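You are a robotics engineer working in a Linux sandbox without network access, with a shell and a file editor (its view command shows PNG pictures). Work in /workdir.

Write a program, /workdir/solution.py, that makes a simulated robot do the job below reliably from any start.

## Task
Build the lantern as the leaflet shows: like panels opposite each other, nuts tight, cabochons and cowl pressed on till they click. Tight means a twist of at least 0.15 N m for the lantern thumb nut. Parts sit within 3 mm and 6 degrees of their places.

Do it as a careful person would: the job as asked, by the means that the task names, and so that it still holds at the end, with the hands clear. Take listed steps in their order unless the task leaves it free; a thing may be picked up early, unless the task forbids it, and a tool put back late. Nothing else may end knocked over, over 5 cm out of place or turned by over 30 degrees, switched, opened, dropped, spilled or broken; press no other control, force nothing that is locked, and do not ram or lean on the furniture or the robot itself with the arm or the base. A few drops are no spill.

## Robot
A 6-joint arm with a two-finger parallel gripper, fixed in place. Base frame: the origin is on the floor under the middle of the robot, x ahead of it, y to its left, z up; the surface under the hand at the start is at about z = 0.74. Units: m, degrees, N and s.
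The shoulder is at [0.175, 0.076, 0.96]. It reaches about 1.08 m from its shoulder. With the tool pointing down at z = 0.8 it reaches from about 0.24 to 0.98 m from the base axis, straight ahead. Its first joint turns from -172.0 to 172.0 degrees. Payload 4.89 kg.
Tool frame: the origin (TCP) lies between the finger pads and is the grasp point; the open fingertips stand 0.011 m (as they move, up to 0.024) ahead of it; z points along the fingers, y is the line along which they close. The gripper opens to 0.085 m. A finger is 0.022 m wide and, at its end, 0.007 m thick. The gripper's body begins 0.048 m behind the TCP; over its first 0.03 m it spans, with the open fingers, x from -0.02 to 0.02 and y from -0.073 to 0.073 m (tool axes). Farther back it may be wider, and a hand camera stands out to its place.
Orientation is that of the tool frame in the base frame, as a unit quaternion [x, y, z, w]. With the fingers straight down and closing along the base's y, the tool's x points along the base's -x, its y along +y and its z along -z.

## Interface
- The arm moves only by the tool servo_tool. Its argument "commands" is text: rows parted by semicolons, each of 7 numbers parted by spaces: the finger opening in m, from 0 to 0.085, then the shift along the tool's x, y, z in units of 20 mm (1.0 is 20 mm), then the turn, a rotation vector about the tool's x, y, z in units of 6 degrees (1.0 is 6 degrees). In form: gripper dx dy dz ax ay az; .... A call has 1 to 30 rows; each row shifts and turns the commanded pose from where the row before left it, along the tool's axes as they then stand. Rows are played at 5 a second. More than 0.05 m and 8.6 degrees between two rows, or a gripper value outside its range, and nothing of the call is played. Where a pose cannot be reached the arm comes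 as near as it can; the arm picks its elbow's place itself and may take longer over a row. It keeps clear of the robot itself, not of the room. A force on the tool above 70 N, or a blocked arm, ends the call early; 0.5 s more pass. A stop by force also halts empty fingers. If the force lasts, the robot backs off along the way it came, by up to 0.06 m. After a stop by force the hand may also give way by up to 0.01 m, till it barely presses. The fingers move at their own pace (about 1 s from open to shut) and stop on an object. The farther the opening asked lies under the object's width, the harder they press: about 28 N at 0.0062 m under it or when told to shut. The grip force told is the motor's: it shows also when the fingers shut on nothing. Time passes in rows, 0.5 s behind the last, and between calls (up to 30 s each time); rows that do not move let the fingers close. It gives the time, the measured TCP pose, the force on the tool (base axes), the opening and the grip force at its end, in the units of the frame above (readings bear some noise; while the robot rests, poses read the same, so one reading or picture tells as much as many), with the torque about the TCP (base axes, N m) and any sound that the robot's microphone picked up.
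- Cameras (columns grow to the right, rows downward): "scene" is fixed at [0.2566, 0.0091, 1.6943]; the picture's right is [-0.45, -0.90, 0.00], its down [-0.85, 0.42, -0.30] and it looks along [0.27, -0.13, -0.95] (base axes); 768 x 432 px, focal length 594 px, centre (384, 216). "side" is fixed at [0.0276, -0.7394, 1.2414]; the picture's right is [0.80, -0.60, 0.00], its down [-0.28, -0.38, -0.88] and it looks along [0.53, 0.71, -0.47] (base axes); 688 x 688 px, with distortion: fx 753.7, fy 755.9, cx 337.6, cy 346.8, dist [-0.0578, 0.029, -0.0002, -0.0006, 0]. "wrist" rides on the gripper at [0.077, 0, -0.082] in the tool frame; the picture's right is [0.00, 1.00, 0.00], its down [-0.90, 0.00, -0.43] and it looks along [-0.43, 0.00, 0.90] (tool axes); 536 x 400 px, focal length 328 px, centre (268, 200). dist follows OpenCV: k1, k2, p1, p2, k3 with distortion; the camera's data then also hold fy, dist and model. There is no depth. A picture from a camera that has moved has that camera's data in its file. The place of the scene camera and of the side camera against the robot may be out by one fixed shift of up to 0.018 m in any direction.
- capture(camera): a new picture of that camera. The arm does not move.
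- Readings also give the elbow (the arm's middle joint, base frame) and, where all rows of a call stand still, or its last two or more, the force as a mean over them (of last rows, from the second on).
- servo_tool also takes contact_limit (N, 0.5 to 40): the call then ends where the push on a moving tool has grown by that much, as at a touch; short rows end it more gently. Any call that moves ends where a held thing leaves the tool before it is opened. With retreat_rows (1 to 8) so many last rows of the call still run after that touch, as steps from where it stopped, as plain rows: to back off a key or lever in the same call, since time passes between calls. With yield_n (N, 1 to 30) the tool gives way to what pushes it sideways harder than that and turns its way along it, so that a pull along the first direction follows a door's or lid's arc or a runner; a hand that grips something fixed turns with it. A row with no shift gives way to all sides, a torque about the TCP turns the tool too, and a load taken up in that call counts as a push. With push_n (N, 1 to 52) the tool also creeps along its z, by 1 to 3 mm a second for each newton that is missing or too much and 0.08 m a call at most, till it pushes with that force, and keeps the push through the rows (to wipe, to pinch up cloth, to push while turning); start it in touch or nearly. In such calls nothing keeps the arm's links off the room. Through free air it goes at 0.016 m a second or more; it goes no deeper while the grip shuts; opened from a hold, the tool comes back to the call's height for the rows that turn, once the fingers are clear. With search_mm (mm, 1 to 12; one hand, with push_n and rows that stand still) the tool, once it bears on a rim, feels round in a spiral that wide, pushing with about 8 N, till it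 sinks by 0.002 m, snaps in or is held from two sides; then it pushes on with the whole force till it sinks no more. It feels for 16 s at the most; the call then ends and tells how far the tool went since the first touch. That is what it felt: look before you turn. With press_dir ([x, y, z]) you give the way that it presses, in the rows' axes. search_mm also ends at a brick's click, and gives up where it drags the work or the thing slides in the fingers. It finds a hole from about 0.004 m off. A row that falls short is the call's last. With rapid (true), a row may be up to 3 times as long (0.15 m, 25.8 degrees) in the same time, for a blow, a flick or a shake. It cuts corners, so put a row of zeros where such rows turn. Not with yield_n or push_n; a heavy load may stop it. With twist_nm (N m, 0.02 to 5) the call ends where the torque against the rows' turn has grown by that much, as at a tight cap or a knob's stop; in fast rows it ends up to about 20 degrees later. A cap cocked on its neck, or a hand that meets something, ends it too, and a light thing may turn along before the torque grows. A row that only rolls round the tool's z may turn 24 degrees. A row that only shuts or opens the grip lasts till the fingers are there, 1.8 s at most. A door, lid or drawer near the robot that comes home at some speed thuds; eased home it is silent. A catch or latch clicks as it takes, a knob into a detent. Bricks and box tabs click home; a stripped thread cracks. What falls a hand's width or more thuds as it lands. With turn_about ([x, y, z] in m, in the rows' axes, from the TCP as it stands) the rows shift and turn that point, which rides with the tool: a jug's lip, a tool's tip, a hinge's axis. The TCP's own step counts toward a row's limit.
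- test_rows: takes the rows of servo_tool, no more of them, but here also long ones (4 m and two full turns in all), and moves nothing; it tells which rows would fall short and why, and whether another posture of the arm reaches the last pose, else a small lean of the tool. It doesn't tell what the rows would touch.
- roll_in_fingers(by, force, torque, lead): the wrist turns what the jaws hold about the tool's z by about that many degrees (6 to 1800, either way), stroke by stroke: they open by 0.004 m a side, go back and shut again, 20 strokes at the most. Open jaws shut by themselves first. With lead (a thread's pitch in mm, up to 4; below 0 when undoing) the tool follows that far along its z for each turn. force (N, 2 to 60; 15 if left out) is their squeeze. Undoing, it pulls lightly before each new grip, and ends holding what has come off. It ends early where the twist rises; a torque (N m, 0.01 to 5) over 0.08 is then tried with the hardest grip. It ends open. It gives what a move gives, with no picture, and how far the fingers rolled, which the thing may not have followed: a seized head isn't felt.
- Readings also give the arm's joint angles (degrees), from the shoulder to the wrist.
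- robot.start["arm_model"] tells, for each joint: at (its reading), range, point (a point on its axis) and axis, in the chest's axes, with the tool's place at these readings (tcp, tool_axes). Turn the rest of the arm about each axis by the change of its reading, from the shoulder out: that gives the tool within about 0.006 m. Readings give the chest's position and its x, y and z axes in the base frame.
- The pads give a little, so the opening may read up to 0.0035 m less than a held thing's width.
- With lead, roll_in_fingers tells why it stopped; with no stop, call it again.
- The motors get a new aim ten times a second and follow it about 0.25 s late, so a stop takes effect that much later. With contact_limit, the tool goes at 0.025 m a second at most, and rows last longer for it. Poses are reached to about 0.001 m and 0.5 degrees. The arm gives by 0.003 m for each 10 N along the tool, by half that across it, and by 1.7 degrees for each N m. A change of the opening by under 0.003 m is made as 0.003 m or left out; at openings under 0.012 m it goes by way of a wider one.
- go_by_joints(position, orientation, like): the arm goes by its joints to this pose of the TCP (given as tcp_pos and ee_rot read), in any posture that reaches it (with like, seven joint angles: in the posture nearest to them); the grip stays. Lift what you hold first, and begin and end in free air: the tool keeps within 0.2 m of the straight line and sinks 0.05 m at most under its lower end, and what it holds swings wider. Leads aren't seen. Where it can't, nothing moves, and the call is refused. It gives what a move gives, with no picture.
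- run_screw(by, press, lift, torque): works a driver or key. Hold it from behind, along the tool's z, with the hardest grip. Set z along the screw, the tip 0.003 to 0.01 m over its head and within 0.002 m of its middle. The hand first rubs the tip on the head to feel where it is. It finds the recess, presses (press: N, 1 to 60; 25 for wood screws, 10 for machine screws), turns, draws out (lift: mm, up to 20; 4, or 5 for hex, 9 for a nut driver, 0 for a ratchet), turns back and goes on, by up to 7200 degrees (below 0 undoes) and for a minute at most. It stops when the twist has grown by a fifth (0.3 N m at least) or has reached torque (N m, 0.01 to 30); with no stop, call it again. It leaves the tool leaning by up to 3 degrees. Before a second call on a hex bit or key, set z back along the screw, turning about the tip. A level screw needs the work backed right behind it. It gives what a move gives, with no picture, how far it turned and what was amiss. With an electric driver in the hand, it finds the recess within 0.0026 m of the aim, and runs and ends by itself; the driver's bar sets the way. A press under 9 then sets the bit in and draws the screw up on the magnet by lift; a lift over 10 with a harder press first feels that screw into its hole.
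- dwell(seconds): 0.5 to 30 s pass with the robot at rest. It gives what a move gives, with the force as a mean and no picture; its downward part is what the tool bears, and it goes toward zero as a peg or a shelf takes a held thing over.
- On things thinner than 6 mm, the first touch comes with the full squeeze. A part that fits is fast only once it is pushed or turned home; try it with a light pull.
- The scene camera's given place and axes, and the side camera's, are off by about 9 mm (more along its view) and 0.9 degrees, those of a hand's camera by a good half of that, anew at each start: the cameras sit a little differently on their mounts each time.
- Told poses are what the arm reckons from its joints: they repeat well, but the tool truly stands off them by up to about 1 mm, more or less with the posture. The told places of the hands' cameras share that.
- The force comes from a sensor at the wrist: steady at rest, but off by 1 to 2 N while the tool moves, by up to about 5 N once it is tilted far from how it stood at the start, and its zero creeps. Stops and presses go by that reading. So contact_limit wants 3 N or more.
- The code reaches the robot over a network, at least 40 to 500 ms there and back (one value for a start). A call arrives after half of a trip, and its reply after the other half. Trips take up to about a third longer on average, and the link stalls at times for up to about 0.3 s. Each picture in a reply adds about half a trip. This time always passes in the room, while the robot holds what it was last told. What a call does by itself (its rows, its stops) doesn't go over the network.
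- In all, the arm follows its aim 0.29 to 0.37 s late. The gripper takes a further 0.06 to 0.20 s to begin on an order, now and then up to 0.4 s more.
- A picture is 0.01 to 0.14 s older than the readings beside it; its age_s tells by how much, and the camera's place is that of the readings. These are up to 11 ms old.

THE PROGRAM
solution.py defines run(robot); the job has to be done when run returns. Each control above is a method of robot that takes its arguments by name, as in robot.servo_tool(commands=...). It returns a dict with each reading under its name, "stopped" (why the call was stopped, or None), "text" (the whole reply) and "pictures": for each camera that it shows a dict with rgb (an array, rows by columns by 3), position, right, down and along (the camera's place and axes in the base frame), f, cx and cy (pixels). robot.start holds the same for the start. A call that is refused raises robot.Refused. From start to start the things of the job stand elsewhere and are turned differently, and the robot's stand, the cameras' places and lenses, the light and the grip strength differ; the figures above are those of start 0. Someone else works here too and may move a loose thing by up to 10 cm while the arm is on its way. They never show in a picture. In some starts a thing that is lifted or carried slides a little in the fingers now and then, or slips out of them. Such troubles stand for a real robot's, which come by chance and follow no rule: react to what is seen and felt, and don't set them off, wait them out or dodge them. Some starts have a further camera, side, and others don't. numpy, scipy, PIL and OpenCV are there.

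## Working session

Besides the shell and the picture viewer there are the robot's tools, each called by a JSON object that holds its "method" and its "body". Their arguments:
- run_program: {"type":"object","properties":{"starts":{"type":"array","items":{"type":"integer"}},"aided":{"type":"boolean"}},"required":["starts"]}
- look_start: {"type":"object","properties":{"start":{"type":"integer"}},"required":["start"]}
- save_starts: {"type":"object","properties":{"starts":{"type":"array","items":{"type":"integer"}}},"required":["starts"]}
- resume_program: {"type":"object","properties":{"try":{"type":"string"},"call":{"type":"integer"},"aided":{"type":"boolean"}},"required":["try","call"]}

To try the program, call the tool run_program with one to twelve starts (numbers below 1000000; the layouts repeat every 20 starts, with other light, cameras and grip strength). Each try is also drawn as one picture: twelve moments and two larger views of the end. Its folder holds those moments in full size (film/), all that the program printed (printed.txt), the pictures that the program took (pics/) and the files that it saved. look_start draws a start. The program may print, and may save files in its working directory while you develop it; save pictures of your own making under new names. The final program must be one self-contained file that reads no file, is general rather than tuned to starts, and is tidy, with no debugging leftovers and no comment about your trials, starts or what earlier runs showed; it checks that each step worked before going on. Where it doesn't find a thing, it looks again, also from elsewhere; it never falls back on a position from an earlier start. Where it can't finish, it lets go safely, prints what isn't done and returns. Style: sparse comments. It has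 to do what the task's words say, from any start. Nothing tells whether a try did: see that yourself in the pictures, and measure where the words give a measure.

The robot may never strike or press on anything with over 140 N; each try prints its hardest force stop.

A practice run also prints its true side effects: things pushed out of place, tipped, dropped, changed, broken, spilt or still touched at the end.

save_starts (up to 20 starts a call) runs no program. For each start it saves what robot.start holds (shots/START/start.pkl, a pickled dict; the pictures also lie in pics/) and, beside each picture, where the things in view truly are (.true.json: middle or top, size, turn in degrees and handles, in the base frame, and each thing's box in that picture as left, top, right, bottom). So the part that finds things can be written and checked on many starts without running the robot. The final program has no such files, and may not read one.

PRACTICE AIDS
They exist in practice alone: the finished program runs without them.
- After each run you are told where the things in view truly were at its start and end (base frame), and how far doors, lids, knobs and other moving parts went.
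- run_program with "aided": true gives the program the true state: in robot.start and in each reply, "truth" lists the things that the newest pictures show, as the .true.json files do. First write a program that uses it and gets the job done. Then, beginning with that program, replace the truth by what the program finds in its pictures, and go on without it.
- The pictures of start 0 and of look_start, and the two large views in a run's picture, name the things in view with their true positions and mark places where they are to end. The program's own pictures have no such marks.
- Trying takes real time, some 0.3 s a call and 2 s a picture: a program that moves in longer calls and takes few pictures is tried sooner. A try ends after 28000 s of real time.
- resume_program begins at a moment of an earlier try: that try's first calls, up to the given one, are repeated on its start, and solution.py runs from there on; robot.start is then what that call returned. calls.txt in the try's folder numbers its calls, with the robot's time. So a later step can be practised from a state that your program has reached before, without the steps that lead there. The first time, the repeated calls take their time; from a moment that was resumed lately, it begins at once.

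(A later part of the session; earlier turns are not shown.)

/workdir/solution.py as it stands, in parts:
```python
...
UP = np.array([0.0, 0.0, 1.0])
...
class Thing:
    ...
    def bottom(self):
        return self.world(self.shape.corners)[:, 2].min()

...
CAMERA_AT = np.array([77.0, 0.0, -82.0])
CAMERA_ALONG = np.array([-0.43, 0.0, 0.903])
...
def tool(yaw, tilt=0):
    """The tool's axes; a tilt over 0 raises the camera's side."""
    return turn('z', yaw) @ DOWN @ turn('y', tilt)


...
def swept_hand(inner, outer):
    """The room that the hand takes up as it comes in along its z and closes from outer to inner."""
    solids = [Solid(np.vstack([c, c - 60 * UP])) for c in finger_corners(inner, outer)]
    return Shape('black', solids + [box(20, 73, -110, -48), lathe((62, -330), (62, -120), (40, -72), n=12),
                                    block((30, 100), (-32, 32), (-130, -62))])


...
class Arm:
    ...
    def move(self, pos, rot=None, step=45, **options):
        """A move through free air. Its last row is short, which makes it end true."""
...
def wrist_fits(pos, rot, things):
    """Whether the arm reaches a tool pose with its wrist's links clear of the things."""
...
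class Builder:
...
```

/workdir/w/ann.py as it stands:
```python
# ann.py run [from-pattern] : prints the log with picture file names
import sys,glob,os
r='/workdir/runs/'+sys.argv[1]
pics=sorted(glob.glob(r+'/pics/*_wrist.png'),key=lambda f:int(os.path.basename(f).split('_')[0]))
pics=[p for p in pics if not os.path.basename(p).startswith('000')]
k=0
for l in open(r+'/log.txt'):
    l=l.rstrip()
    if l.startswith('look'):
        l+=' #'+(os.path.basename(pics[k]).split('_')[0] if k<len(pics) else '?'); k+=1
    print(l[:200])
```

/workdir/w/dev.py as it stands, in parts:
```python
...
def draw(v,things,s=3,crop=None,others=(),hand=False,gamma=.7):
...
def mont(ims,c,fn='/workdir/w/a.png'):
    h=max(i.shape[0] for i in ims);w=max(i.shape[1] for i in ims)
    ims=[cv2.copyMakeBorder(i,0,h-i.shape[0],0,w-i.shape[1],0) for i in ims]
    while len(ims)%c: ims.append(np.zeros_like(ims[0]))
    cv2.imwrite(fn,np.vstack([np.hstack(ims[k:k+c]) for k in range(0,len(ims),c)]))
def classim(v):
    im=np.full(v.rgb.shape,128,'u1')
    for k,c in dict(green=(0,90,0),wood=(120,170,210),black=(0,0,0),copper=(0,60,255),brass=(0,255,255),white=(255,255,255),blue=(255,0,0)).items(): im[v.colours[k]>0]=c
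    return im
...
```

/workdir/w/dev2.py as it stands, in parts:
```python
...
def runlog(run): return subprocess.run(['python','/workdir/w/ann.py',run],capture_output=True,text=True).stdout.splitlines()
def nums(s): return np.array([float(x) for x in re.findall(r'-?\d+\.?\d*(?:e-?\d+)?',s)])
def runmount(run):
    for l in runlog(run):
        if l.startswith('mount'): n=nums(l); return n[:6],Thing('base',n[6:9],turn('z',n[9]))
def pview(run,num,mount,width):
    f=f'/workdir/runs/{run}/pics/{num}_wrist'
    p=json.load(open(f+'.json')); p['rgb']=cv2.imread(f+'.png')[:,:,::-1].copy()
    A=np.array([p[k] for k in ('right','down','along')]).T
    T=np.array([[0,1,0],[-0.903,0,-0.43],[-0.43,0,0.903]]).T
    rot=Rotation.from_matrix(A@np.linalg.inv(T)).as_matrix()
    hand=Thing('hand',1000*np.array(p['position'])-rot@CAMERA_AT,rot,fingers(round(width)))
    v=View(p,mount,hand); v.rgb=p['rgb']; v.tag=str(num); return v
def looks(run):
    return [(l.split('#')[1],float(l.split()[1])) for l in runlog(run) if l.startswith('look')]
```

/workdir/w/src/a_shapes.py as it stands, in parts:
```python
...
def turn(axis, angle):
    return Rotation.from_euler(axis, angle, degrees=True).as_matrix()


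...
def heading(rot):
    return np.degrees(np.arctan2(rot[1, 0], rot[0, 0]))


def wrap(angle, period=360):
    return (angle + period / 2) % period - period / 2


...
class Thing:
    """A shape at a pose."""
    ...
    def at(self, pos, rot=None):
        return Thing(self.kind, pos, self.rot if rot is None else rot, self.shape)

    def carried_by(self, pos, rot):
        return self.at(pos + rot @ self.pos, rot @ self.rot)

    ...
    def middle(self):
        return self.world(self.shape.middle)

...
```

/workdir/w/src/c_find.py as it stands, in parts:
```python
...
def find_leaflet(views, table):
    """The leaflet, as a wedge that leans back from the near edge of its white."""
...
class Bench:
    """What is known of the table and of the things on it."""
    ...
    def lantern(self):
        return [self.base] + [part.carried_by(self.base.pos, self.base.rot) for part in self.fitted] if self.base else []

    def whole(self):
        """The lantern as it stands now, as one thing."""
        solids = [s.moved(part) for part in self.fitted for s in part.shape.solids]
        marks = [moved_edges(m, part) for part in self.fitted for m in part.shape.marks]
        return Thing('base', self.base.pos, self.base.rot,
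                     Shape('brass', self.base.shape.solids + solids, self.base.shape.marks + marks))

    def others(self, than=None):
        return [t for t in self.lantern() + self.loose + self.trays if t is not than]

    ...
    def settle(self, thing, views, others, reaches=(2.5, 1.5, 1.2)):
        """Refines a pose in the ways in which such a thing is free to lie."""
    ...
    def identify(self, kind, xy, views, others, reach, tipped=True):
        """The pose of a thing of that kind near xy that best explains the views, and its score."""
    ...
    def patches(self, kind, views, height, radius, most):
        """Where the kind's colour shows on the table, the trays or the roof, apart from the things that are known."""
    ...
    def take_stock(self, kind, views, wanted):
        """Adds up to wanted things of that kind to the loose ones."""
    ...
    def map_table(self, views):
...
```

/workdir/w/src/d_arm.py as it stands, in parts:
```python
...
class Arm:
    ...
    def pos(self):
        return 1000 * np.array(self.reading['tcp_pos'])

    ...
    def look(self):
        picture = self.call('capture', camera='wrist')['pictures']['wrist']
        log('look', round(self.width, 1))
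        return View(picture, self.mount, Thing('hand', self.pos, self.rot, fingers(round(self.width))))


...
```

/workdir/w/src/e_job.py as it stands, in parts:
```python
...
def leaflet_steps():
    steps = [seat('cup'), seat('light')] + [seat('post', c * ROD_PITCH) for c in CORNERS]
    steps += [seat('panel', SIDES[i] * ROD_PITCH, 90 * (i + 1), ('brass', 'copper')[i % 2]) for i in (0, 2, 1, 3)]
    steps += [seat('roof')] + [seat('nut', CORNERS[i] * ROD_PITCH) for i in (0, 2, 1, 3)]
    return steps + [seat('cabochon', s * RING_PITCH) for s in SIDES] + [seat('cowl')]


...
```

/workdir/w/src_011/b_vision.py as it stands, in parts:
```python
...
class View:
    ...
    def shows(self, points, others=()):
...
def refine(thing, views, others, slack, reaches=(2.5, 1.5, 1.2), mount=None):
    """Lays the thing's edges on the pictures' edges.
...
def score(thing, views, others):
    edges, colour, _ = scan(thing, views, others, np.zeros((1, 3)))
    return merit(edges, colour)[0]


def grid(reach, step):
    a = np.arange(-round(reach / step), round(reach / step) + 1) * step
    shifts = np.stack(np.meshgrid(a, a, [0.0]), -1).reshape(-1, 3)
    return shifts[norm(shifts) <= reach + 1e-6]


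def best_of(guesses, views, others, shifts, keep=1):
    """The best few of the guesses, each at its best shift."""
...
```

View /workdir/w/a.png

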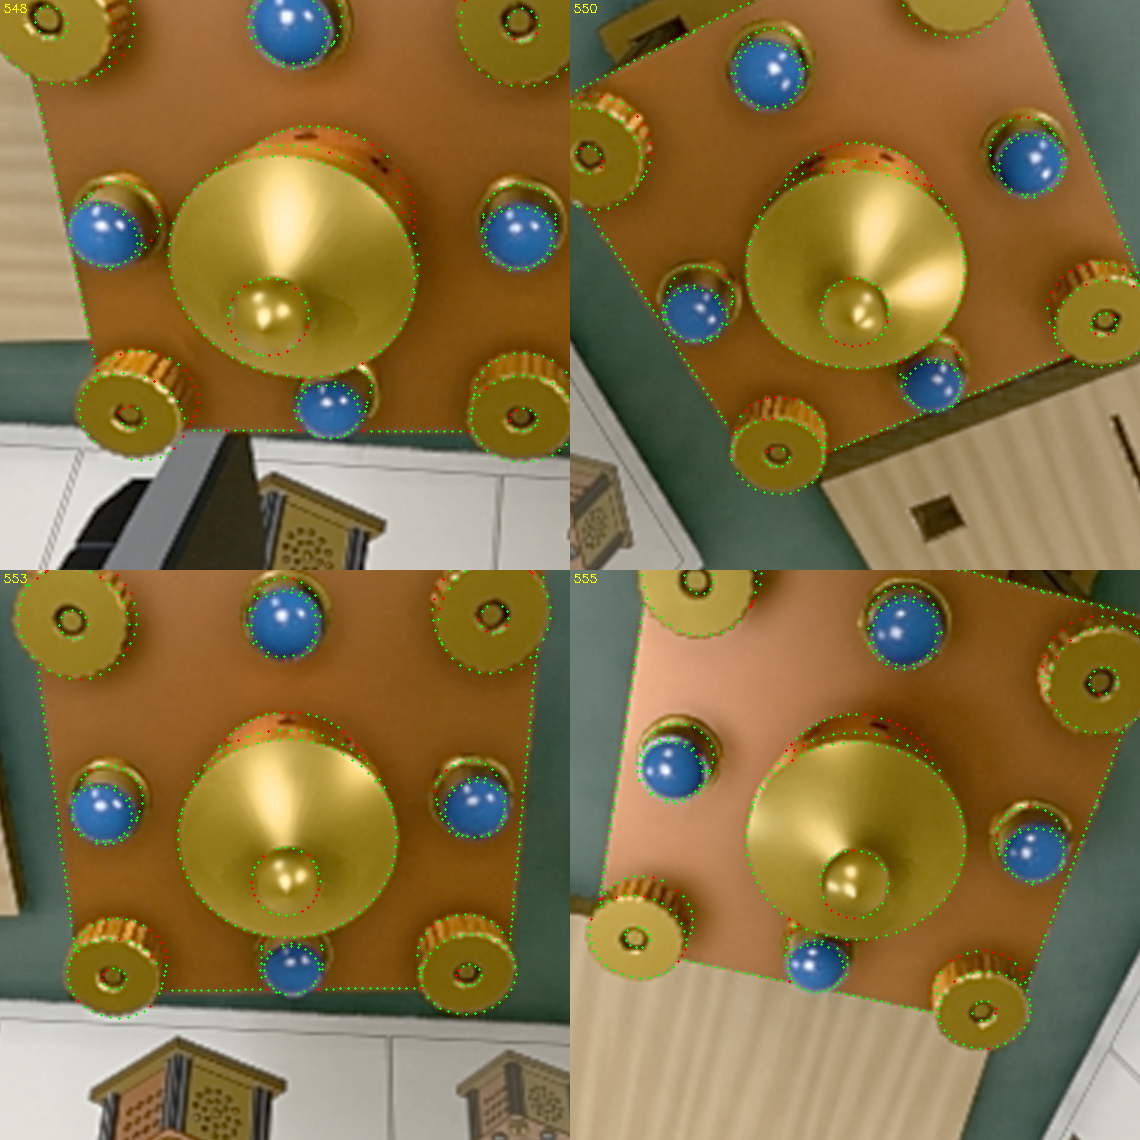

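```bash
cd /workdir/runs; sed -n '46,75p' 007_start0/printed.txt | cut -c1-230; grep -n 'capture' 012_start15/calls.txt | sed -n '120,160p' | tr '\n' ' '; awk '$2>1535 && $2<1570' 012_start15/calls.txt
```

```text
mv [ 0.4904 -0.1452  0.8914] err [-0.6 -0.5 -0. ] t 611.5 [0.11 0.   0.11] F [-1.1, 1.8, -0.9] [-0.27, -0.16, 0.02] w 0.0479 27.2  
mv [ 0.4904 -0.1452  0.8644] err [ 0.2 -0.2 15.1] t 614.5 [0.11 0.   0.11] F [-0.9, 1.7, 0.6] [-0.19, -0.15, 0.0] w 0.0479 27.4 stopped in row 9: the force on the tool changed by as much as was asked; the commanded pos 
mv [ 0.4903 -0.1453  0.8795] err [ 0.4 -0.2 -0.2] t 616.4 [ 0.11 -0.11  0.  ] F [-2.1, 2.4, 7.3] [-0.19, -0.17, 0.01] w 0.0479 27.4  
[0.4907, -0.1455, 0.8793]
mv [ 0.4907 -0.1455  0.8793] err [-0.3  0.4 -1.2] t 618.4 [ 0.11 -0.11  0.  ] F [-2.4, 5.8, 10.5] [-0.19, -0.2, 0.01] w 0.0479 27.6  ['heard: snap']
[0.4904, -0.1451, 0.8781]
mv [ 0.4904 -0.1451  0.8781] err [ 0.  -0.1 -0.2] t 620.4 [ 0.23 -0.23  0.23] F [-4.5, 7.2, 20.4] [-0.05, -0.19, 0.03] w 0.0479 27.3  
[0.4904, -0.1452, 0.8779]
grip t 622.8 [ 0.23 -0.23  0.23] F [-1.5, 1.1, 0.0] [-0.19, -0.22, 0.0] w 0.0564 0.1  
[('tern base', [0.491, -0.145, 0.796], -90.0, 0, [0.74, 0.853])]
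522:522 1609.2 s capture 524:524 1612.4 s capture 526:526 1615.4 s capture 528:528 1618.8 s capture 530:530 1621.2 s capture 535:535 1628.8 s capture 545:545 1652.8 s capture 547:547 1656.2 s capture 549:549 1659.3 s capture 551:551 1662.4 s capture 553:553 1665.9 s capture 555:555 1668.2 s capture 560:560 1675.6 s capture 563:563 1683.1 s capture 574:574 1709.8 s capture 576:576 1713.2 s capture 578:578 1716.3 s capture 580:580 1719.3 s capture 582:582 1722.8 s capture 584:584 1725.1 s capture 589:589 1732.5 s capture 592:592 1740.1 s capture 595:595 1746.9 s capture 604:604 1768.2 s capture 606:606 1771.5 s capture 608:608 1774.7 s capture 610:610 1777.7 s capture 612:612 1781.2 s capture 614:614 1783.5 s capture 619:619 1790.9 s capture 622:622 1798.4 s capture 632:632 1821.0 s capture 634:634 1824.4 s capture 636:636 1827.5 s capture 638:638 1830.5 s capture 640:640 1834.0 s capture 642:642 1836.3 s capture 647:647 1843.7 s capture 650:650 1851.3 s capture 660:660 1874.0 s capture 662:662 1877.4 s capture 480 1537.7 s servo_tool
481 1537.8 s capture
482 1539.0 s servo_tool
483 1541.0 s servo_tool
484 1542.3 s servo_tool
485 1543.5 s servo_tool
486 1543.7 s capture
487 1546.2 s servo_tool
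488 1549.2 s servo_tool
489 1551.5 s servo_tool
490 1552.7 s servo_tool
491 1554.6 s servo_tool
492 1556.4 s servo_tool
493 1557.5 s servo_tool
494 1559.0 s servo_tool
495 1559.2 s capture
496 1562.2 s servo_tool
497 1562.4 s capture
498 1565.2 s servo_tool
499 1565.4 s capture
500 1568.4 s servo_tool
501 1568.5 s capture
```

```bash
cd /workdir/w; cat > t13.py <<'E'
exec(open('/workdir/w/dev2.py').read())
for run in ['011_start0','011_start2','012_start15']:
    mount,base=runmount(run); L=runlog(run)
    vs=[pview(run,n,mount,w) for n,w in looks(run)[:12]]
    for l in L[:60]:
        m=re.match(r'  found (cowl|cup|light|roof|cabochon|nut|post) ',l)
        if m:
            n=nums(l); t=Thing(m[1],n[:3])
            if n[3]>3 or n[4]<.5: continue
            V=vs
            if m[1] in('roof','post'): t=best_of([t.at(t.pos,turn('z',a)) for a in range(0,90,2)],V,[],grid(1,1))[0]
            for _ in range(3): t=refine(t,V,[],[2,2,4,0,0,2*(m[1] in('roof','post'))])
            print(run,m[1],round(t.pos[2]-base.pos[2],1),round(score(t,V,[]),2),round(wrap(heading(t.rot),90),1),end=' | ')
    print()
run='012_start15'; mount,base=runmount(run)
vs=[pview(run,n,mount,w) for n,w in looks(run)[:12]]+[pview(run,n,mount,60) for n in ('514','516')]
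t=Thing('cowl',[471.6,-527.8,754.4])
for _ in range(4): t=refine(t,vs,[],[2,2,4,0,0,0])
print(t.pos-base.pos)
good=[v for v in vs if v.shows(t.middle[None])[0]]
mont([draw(v,[t],5,(t.middle,40 if v.tag<'5' else 60)) for v in good[-6:]],3)
E
python t13.py
```

```text
011_start0 roof -0.3 0.74 -0.0 | 011_start0 post -10.5 0.52 2.0 | 011_start0 post -11.6 0.56 3.1 | 011_start0 post -10.9 0.52 1.7 | 011_start0 post -10.8 0.48 0.4 | 011_start0 cowl -0.1 0.63 0.0 | 011_start0 cup -10.0 0.73 0.0 | 011_start0 light -0.4 0.78 0.0 | 011_start0 nut -13.6 0.8 0.0 | 011_start0 nut 0.1 0.75 0.0 | 011_start0 nut -0.8 0.73 0.0 | 011_start0 nut -0.5 0.72 0.0 | 011_start0 cabochon -1.3 0.72 0.0 | 011_start0 cabochon 0.7 0.7 0.0 | 011_start0 cabochon -1.0 0.71 0.0 | 011_start0 cabochon -0.4 0.7 0.0 | 
011_start2 roof 0.4 0.78 0.0 | 011_start2 post -10.7 0.6 0.3 | 011_start2 post -10.3 0.53 0.3 | 011_start2 post -9.9 0.53 -0.4 | 011_start2 post -10.5 0.56 -0.3 | 011_start2 cowl 0.4 0.67 0.0 | 011_start2 cup -9.8 0.77 0.0 | 011_start2 light 0.3 0.78 0.0 | 011_start2 nut -0.4 0.76 0.0 | 011_start2 nut -0.4 0.76 0.0 | 011_start2 nut -0.0 0.76 0.0 | 011_start2 nut -18.4 0.75 0.0 | 011_start2 cabochon -0.3 0.77 0.0 | 011_start2 cabochon -0.3 0.75 0.0 | 011_start2 cabochon -0.1 0.74 0.0 | 011_start2 cabochon -0.6 0.73 0.0 | 
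012_start15 roof 0.1 0.78 2.8 | 012_start15 post -10.3 0.64 -0.4 | 012_start15 post -10.3 0.59 1.3 | 012_start15 post -9.9 0.59 0.1 | 012_start15 post -10.4 0.56 -0.2 | 012_start15 cowl 0.1 0.69 0.0 | 012_start15 cup -9.5 0.77 0.0 | 012_start15 light -0.1 0.79 0.0 | 012_start15 nut -0.0 0.75 0.0 | 012_start15 nut -0.4 0.75 0.0 | 012_start15 nut -0.4 0.74 0.0 | 012_start15 cabochon -0.7 0.75 0.0 | 012_start15 cabochon -0.3 0.74 0.0 | 012_start15 cabochon 0.4 0.71 0.0 | 012_start15 cabochon -0.7 0.74 0.0 | 012_start15 cabochon -0.1 0.72 0.0 | 
[ -95.55 -304.95    0.66]
```

View /workdir/w/a.png

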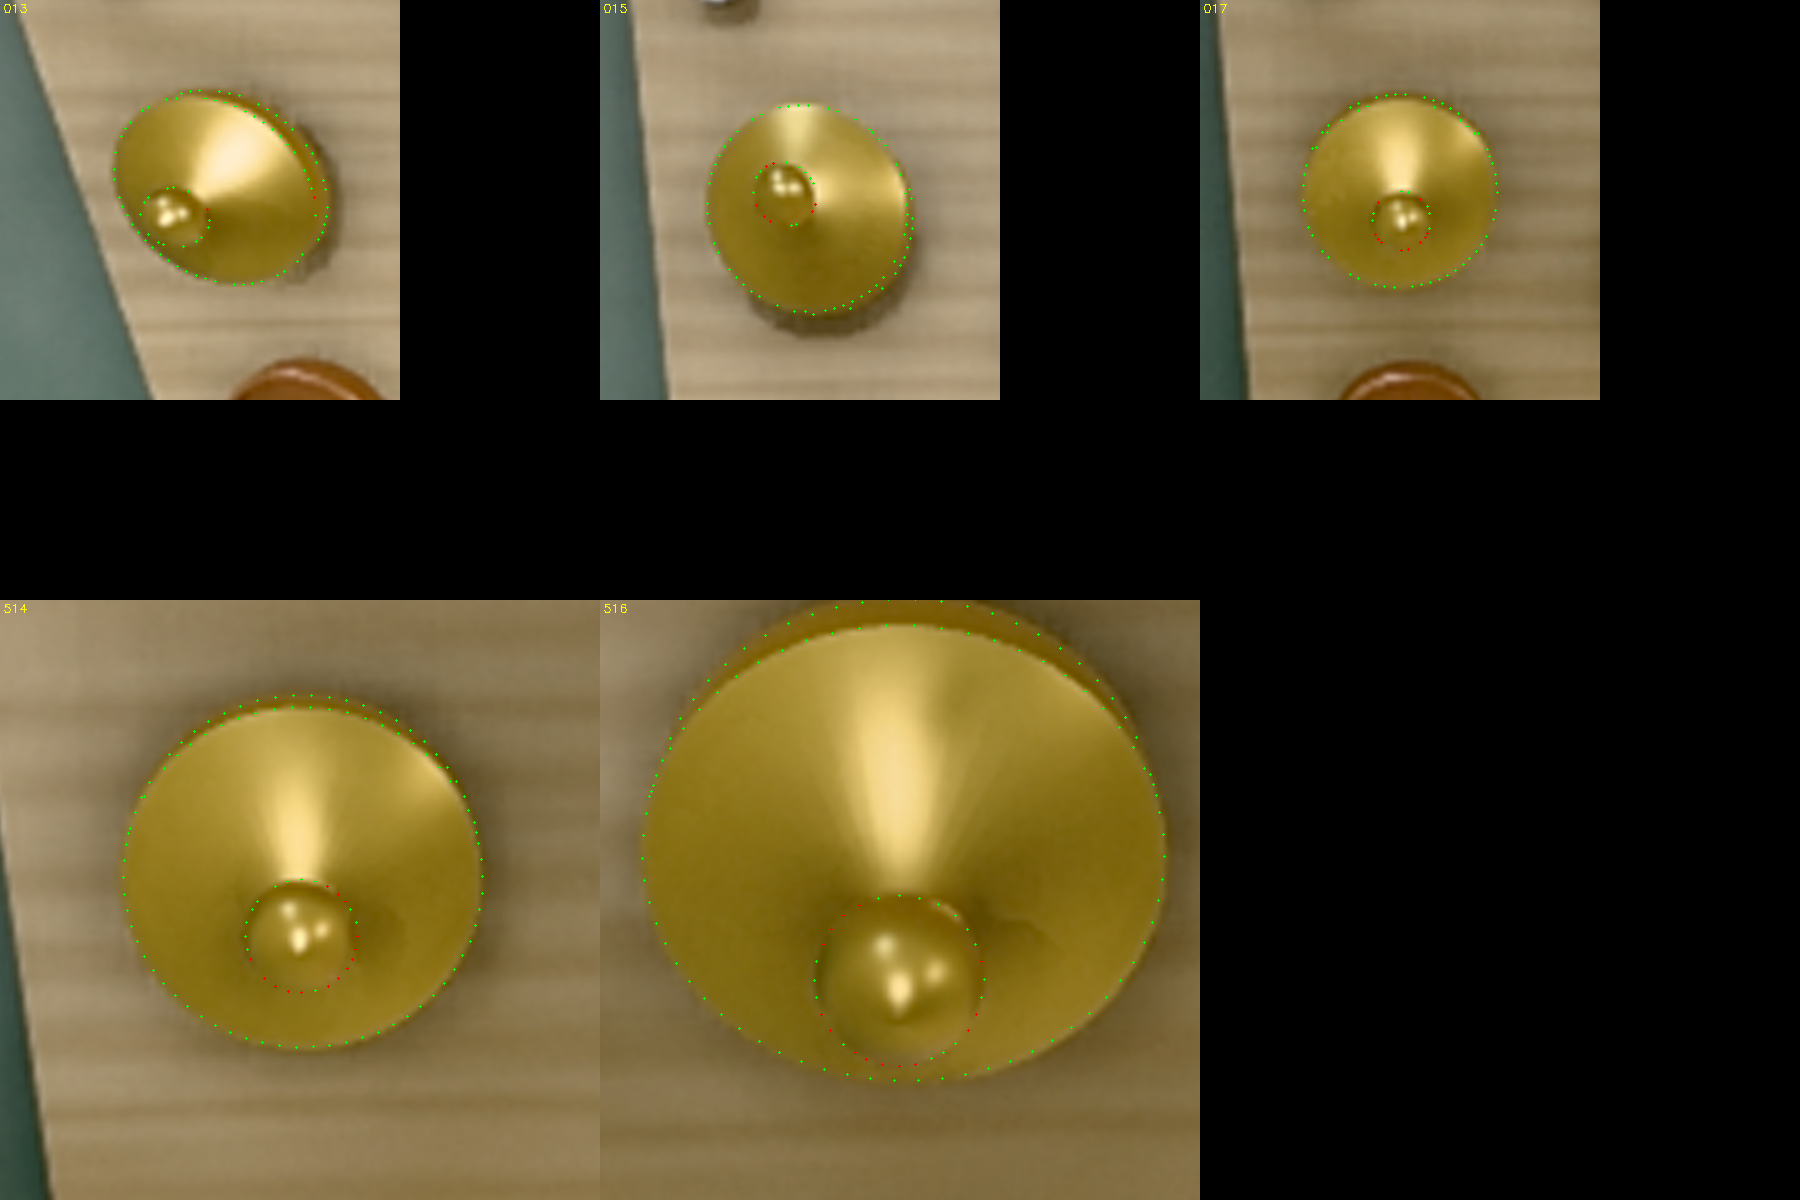

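```bash
cd /workdir/w; cat > build.sh <<'E'
#!/bin/bash
cd /workdir/w; cat src/*.py $1 > ../solution.py; cd ..; python -c "import solution" && wc -l solution.py; rm -rf __pycache__
E
cat > x_side.py <<'E'


def run(robot):
    B = Builder(robot); arm = B.arm; b = B.bench
    b.base = Thing('base', [567.75, -221.52, 754.35], turn('z', 1.2)); b.fitted = B.steps
    c = b.base.pos + 108 * UP
    arm.move(arm.aim + 60 * UP)
    for yaw in (0, -50, 50):
        rot = tool(yaw, 62)
        pos = c - rot @ (CAMERA_AT + 170 * CAMERA_ALONG)
        rot = tool(yaw, -45)
        pos = c + 10 * UP - rot @ (CAMERA_AT + 230 * CAMERA_ALONG)
        print(pos, wrist_fits(pos, rot, []))
    for yaw in (90, 135, -135):
        rot = tool(yaw, 40)
        pos = c - rot @ (CAMERA_AT + 200 * CAMERA_ALONG)
        print(yaw, pos, rot @ CAMERA_ALONG, wrist_fits(pos, rot, []))
E
python - <<'E'
exec(open('/workdir/w/dev2.py').read())
c=np.array([567.75, -221.52, 862.])
for yaw in (0,90,-90,180):
  for tilt in (-27,-45,-55,66,90,110):
    rot=tool(yaw,tilt); pos=c-rot@(CAMERA_AT+190*CAMERA_ALONG)
    print(yaw,tilt,(rot@CAMERA_ALONG).round(2),pos.round(),Thing('h',pos,rot,swept_hand(85,85)).bottom.round(),wrist_fits(pos,rot,[]))
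E
```

```text
0 -27 [ 0.79  0.   -0.61] [ 523. -222.  940.] 925.0 True
0 -45 [ 0.94  0.   -0.33] [ 501. -222.  922.] 895.0 True
0 -55 [ 0.99  0.   -0.17] [ 492. -222.  910.] 863.0 True
0 66 [-0.65  0.   -0.76] [ 648. -222.  903.] 888.0 False
0 90 [-0.9   0.   -0.43] [ 657. -222.  867.] 807.0 False
0 110 [-1.   0.  -0.1] [ 654. -222.  836.] 667.0 False
90 -27 [ 0.    0.79 -0.61] [ 568. -266.  940.] 925.0 True
90 -45 [ 0.    0.94 -0.33] [ 568. -288.  922.] 895.0 True
90 -55 [ 0.    0.99 -0.17] [ 568. -298.  910.] 863.0 True
90 66 [-0.   -0.65 -0.76] [ 568. -142.  903.] 888.0 True
90 90 [-0.   -0.9  -0.43] [ 568. -132.  867.] 807.0 False
90 110 [-0.  -1.  -0.1] [ 568. -136.  836.] 667.0 True
-90 -27 [ 0.   -0.79 -0.61] [ 568. -177.  940.] 925.0 True
-90 -45 [ 0.   -0.94 -0.33] [ 568. -155.  922.] 895.0 True
-90 -55 [ 0.   -0.99 -0.17] [ 568. -145.  910.] 863.0 True
-90 66 [-0.    0.65 -0.76] [ 568. -301.  903.] 888.0 True
-90 90 [-0.    0.9  -0.43] [ 568. -311.  867.] 807.0 True
-90 110 [-0.   1.  -0.1] [ 568. -307.  836.] 667.0 True
180 -27 [-0.79  0.   -0.61] [ 613. -222.  940.] 925.0 False
180 -45 [-0.94  0.   -0.33] [ 634. -222.  922.] 895.0 False
180 -55 [-0.99  0.   -0.17] [ 644. -222.  910.] 863.0 False
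180 66 [ 0.65 -0.   -0.76] [ 488. -222.  903.] 888.0 False
180 90 [ 0.9  -0.   -0.43] [ 478. -222.  867.] 807.0 False
180 110 [ 1.  -0.  -0.1] [ 482. -222.  836.] 667.0 False
```

```bash
cd /workdir/w; cat > x_side.py <<'E'


def run(robot):
    B = Builder(robot); arm = B.arm; b = B.bench
    c = np.array([567.75, -221.52, 862.])
    arm.opening = 85
    arm.move([*arm.aim[:2], 960])
    for tilt, d in ((-40, 200), (-55, 230)):
        rot = tool(0, tilt)
        pos = c - rot @ (CAMERA_AT + d * CAMERA_ALONG)
        arm.move([*pos[:2], 960], rot)
        arm.move(pos, rot)
        arm.look()
E
./build.sh x_side.py
```

```text
1461 solution.py
```

{"method": "resume_program", "body": {"try": "012_start15", "call": 495}}

```text
start 15: the program ran to its end; ended at 1567 s after 7 calls; force stops 0; side effects: none; picture: runs/013_start15/film.png
truly, at the start (base frame, m): lantern base middle [0.567, -0.223, 0.796], turned 1.0 degrees; grooved post middle [0.606, 0.096, 0.788], turned -90.0 degrees; grooved post middle [0.606, 0.042, 0.788], turned -90.0 degrees; grooved post middle [0.606, -0.012, 0.788], turned -90.0 degrees; grooved post middle [0.606, -0.066, 0.788], turned -90.0 degrees; brass lantern panel middle [0.456, 0.072, 0.785], turned -90.0 degrees; brass lantern panel middle [0.526, -0.042, 0.785], turned -90.0 degrees; copper lantern panel middle [0.456, -0.042, 0.785], turned -90.0 degrees; copper lantern panel middle [0.526, 0.072, 0.785], turned -90.0 degrees; candle cup middle [0.543, -0.525, 0.754], turned -87.0 degrees; tea light middle [0.624, -0.494, 0.762], turned 145.0 degrees; lantern roof middle [0.583, -0.397, 0.765], turned -87.0 degrees; lantern thumb nut middle [0.486, -0.111, 0.75], turned 74.0 degrees; resin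 cabochon middle [0.407, -0.409, 0.762], turned -87.0 degrees; lantern thumb nut middle [0.473, -0.408, 0.761], turned -87.0 degrees; resin cabochon middle [0.433, -0.455, 0.762], turned 168.0 degrees
truly, at the end (base frame, m): lantern base middle [0.567, -0.223, 0.796], turned 1.0 degrees; grooved post middle [0.613, -0.267, 0.794], turned -89.0 degrees; grooved post middle [0.523, -0.268, 0.794], turned -89.0 degrees; grooved post middle [0.521, -0.179, 0.794], turned -88.0 degrees; grooved post middle [0.611, -0.177, 0.794], turned -89.0 degrees; brass lantern panel middle [0.523, -0.223, 0.795], turned -89.0 degrees; brass lantern panel middle [0.612, -0.222, 0.795], turned -89.0 degrees; copper lantern panel middle [0.567, -0.178, 0.795], turned -179.0 degrees; copper lantern panel middle [0.569, -0.267, 0.795], turned -179.0 degrees; candle cup middle [0.567, -0.223, 0.776], turned -84.0 degrees; tea light middle [0.567, -0.224, 0.786], turned 148.0 degrees; lantern roof middle [0.568, -0.222, 0.849], turned -89.0 degrees; lantern thumb nut middle [0.613, -0.267, 0.847], turned -123.0 degrees; resin cabochon middle [0.612, -0.221, 0.848], turned -86.0 degrees; lantern thumb nut middle [0.611, -0.177, 0.847], turned -104.0 degrees; resin cabochon middle [0.567, -0.178, 0.848], turned 169.0 degrees
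```

```bash
cd /workdir/w; ls ../runs/013_start15/pics; cat > t13.py <<'E'
exec(open('/workdir/w/dev2.py').read())
mount,base=runmount('012_start15'); run='013_start15'
b=Bench(); b.base=base.at([567.75,-221.52,754.35],turn('z',1.2)); S=leaflet_steps(); b.fitted=S[:-1]
vs=[pview(run,f.split('/')[-1][:3],mount,85) for f in sorted(glob.glob(f'../runs/{run}/pics/*_wrist.png'))[-2:]]
w=refine(b.whole(),vs,[],[2,2,2,0,0,1]); print(w.pos); b.base=b.base.at(w.pos,w.rot)
cowl=S[-1].carried_by(b.base.pos,b.base.rot); c0=cowl.pos
L=b.lantern()
cowl=cowl.at(cowl.pos+1.5*UP)
for _ in range(3): cowl=refine(cowl,vs,L,[.2,.2,3,0,0,0])
print(cowl.pos-c0)
mont([draw(v,t,5,(cowl.middle-10*UP,70),others=L+[cowl]) for v in vs for t in ([],[cowl]+[t for t in L if t.kind in('roof','nut','cabochon')])],2)
E
python t13.py
```

```text
549_wrist.json
549_wrist.png
554_wrist.json
554_wrist.png
557_wrist.json
557_wrist.png
[ 567.27 -221.85  754.84]
[0.12 0.34 1.84]
```

View /workdir/w/a.png

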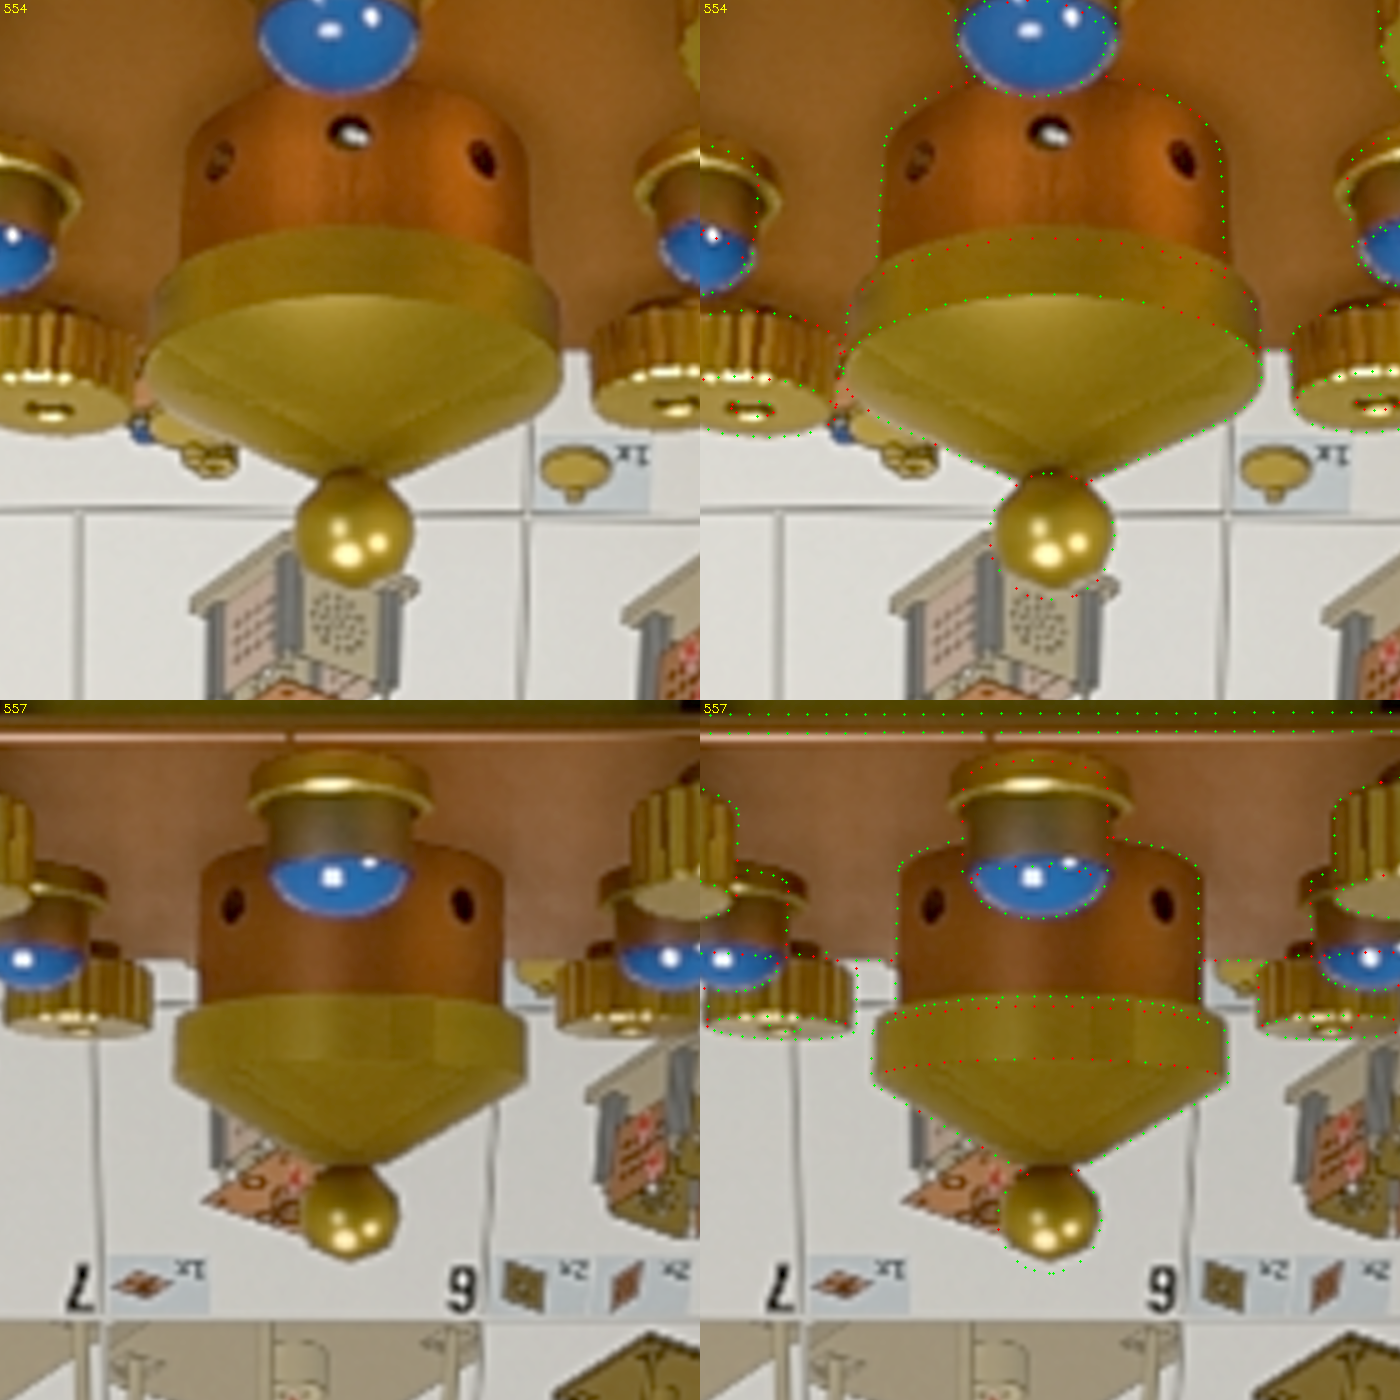

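```bash
cd /workdir/w; cat > t14.py <<'E'
exec(open('/workdir/w/dev2.py').read())
run='012_start0'; mount,base=runmount(run); b=Bench()
vs=[pview(run,n,mount,w) for n,w in looks(run)[:12]]
b.base=base; b.table=base.pos[2]-14; b.scenery=find_leaflet(vs,b.table); b.map_table(vs)
b.take_stock('post',vs,4); print([round(wrap(heading(t.rot),90),1) for t in b.loose])
p=sorted(b.loose,key=lambda t:t.pos[1])[1]
for V in (vs,[pview(run,'106',mount,28)],[pview(run,n,mount,28) for n in ('106','108')]):
    O=b.others(p); print([(a,round(float(score(b.settle(best_of([p.at(p.pos,turn('z',a))],V,O,grid(3,.6))[0],V,O),V,O)),2)) for a in range(-20,21,4)])
b.loose=[]
V=[pview(run,n,mount,85) for n in ('135','138','140')]
pl=b.patches('post',V,70,8,5); print(pl)
out=[]
for xy in pl:
    t,g=b.identify('post',xy,V,b.others(),7,False); print(xy,t.pos,heading(t.rot),g); out.append(t)
t=Thing('post',[559,138,749],turn('z',-8))
t=refine(t,V,b.others(),[2,2,4,2,2,3],(4,2.5,1.5)); print(t.pos,t.tilt,score(t,V,b.others()))
mont([draw(v,[t],4,(t.middle,60),others=b.others()) for v in V]+[cv2.resize(classim(v),None,fx=.9,fy=.9) for v in V],3)
E
python t14.py
```

```text
  found post [555.15  33.55 743.61] 0 0.66 99
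  found post [554.68 141.88 743.67] 0 0.64 108
  found post [554.34 195.57 743.75] 0 0.62 54
  found post [554.42  87.85 743.68] 0 0.62 54
[np.float64(-4.2), np.float64(-1.2), np.float64(0.8), np.float64(-0.5)]
[(-20, 0.58), (-16, 0.57), (-12, 0.58), (-8, 0.58), (-4, 0.57), (0, 0.6), (4, 0.61), (8, 0.57), (12, 0.51), (16, 0.47), (20, 0.45)]
[(-20, 0.36), (-16, 0.42), (-12, 0.45), (-8, 0.6), (-4, 0.64), (0, 0.66), (4, 0.65), (8, 0.5), (12, 0.41), (16, 0.34), (20, 0.28)]
[(-20, 0.39), (-16, 0.46), (-12, 0.45), (-8, 0.69), (-4, 0.7), (0, 0.7), (4, 0.7), (8, 0.52), (12, 0.49), (16, 0.45), (20, 0.25)]
[array([534., -48.]), array([544., 138.]), array([552., 190.]), array([562., 200.]), array([458., 224.])]
[534. -48.] [537.86 -50.16 739.75] 30.838114929488807 0.04659719852238241
[544. 138.] [543.71 139.21 743.58] 80.66411315723283 0.17740801980665782
[552. 190.] [552.66 187.84 743.63] 8.405791187931733 0.13165280391838166
[562. 200.] [562.26 195.63 743.83] 40.9772144818612 0.09769523676926045
[458. 224.] [451.33 222.13 743.74] 0.6642062722533317 0.07984079131359198
[559.6  138.18 748.1 ] 0.8991221210517776 0.12568111992683748
```

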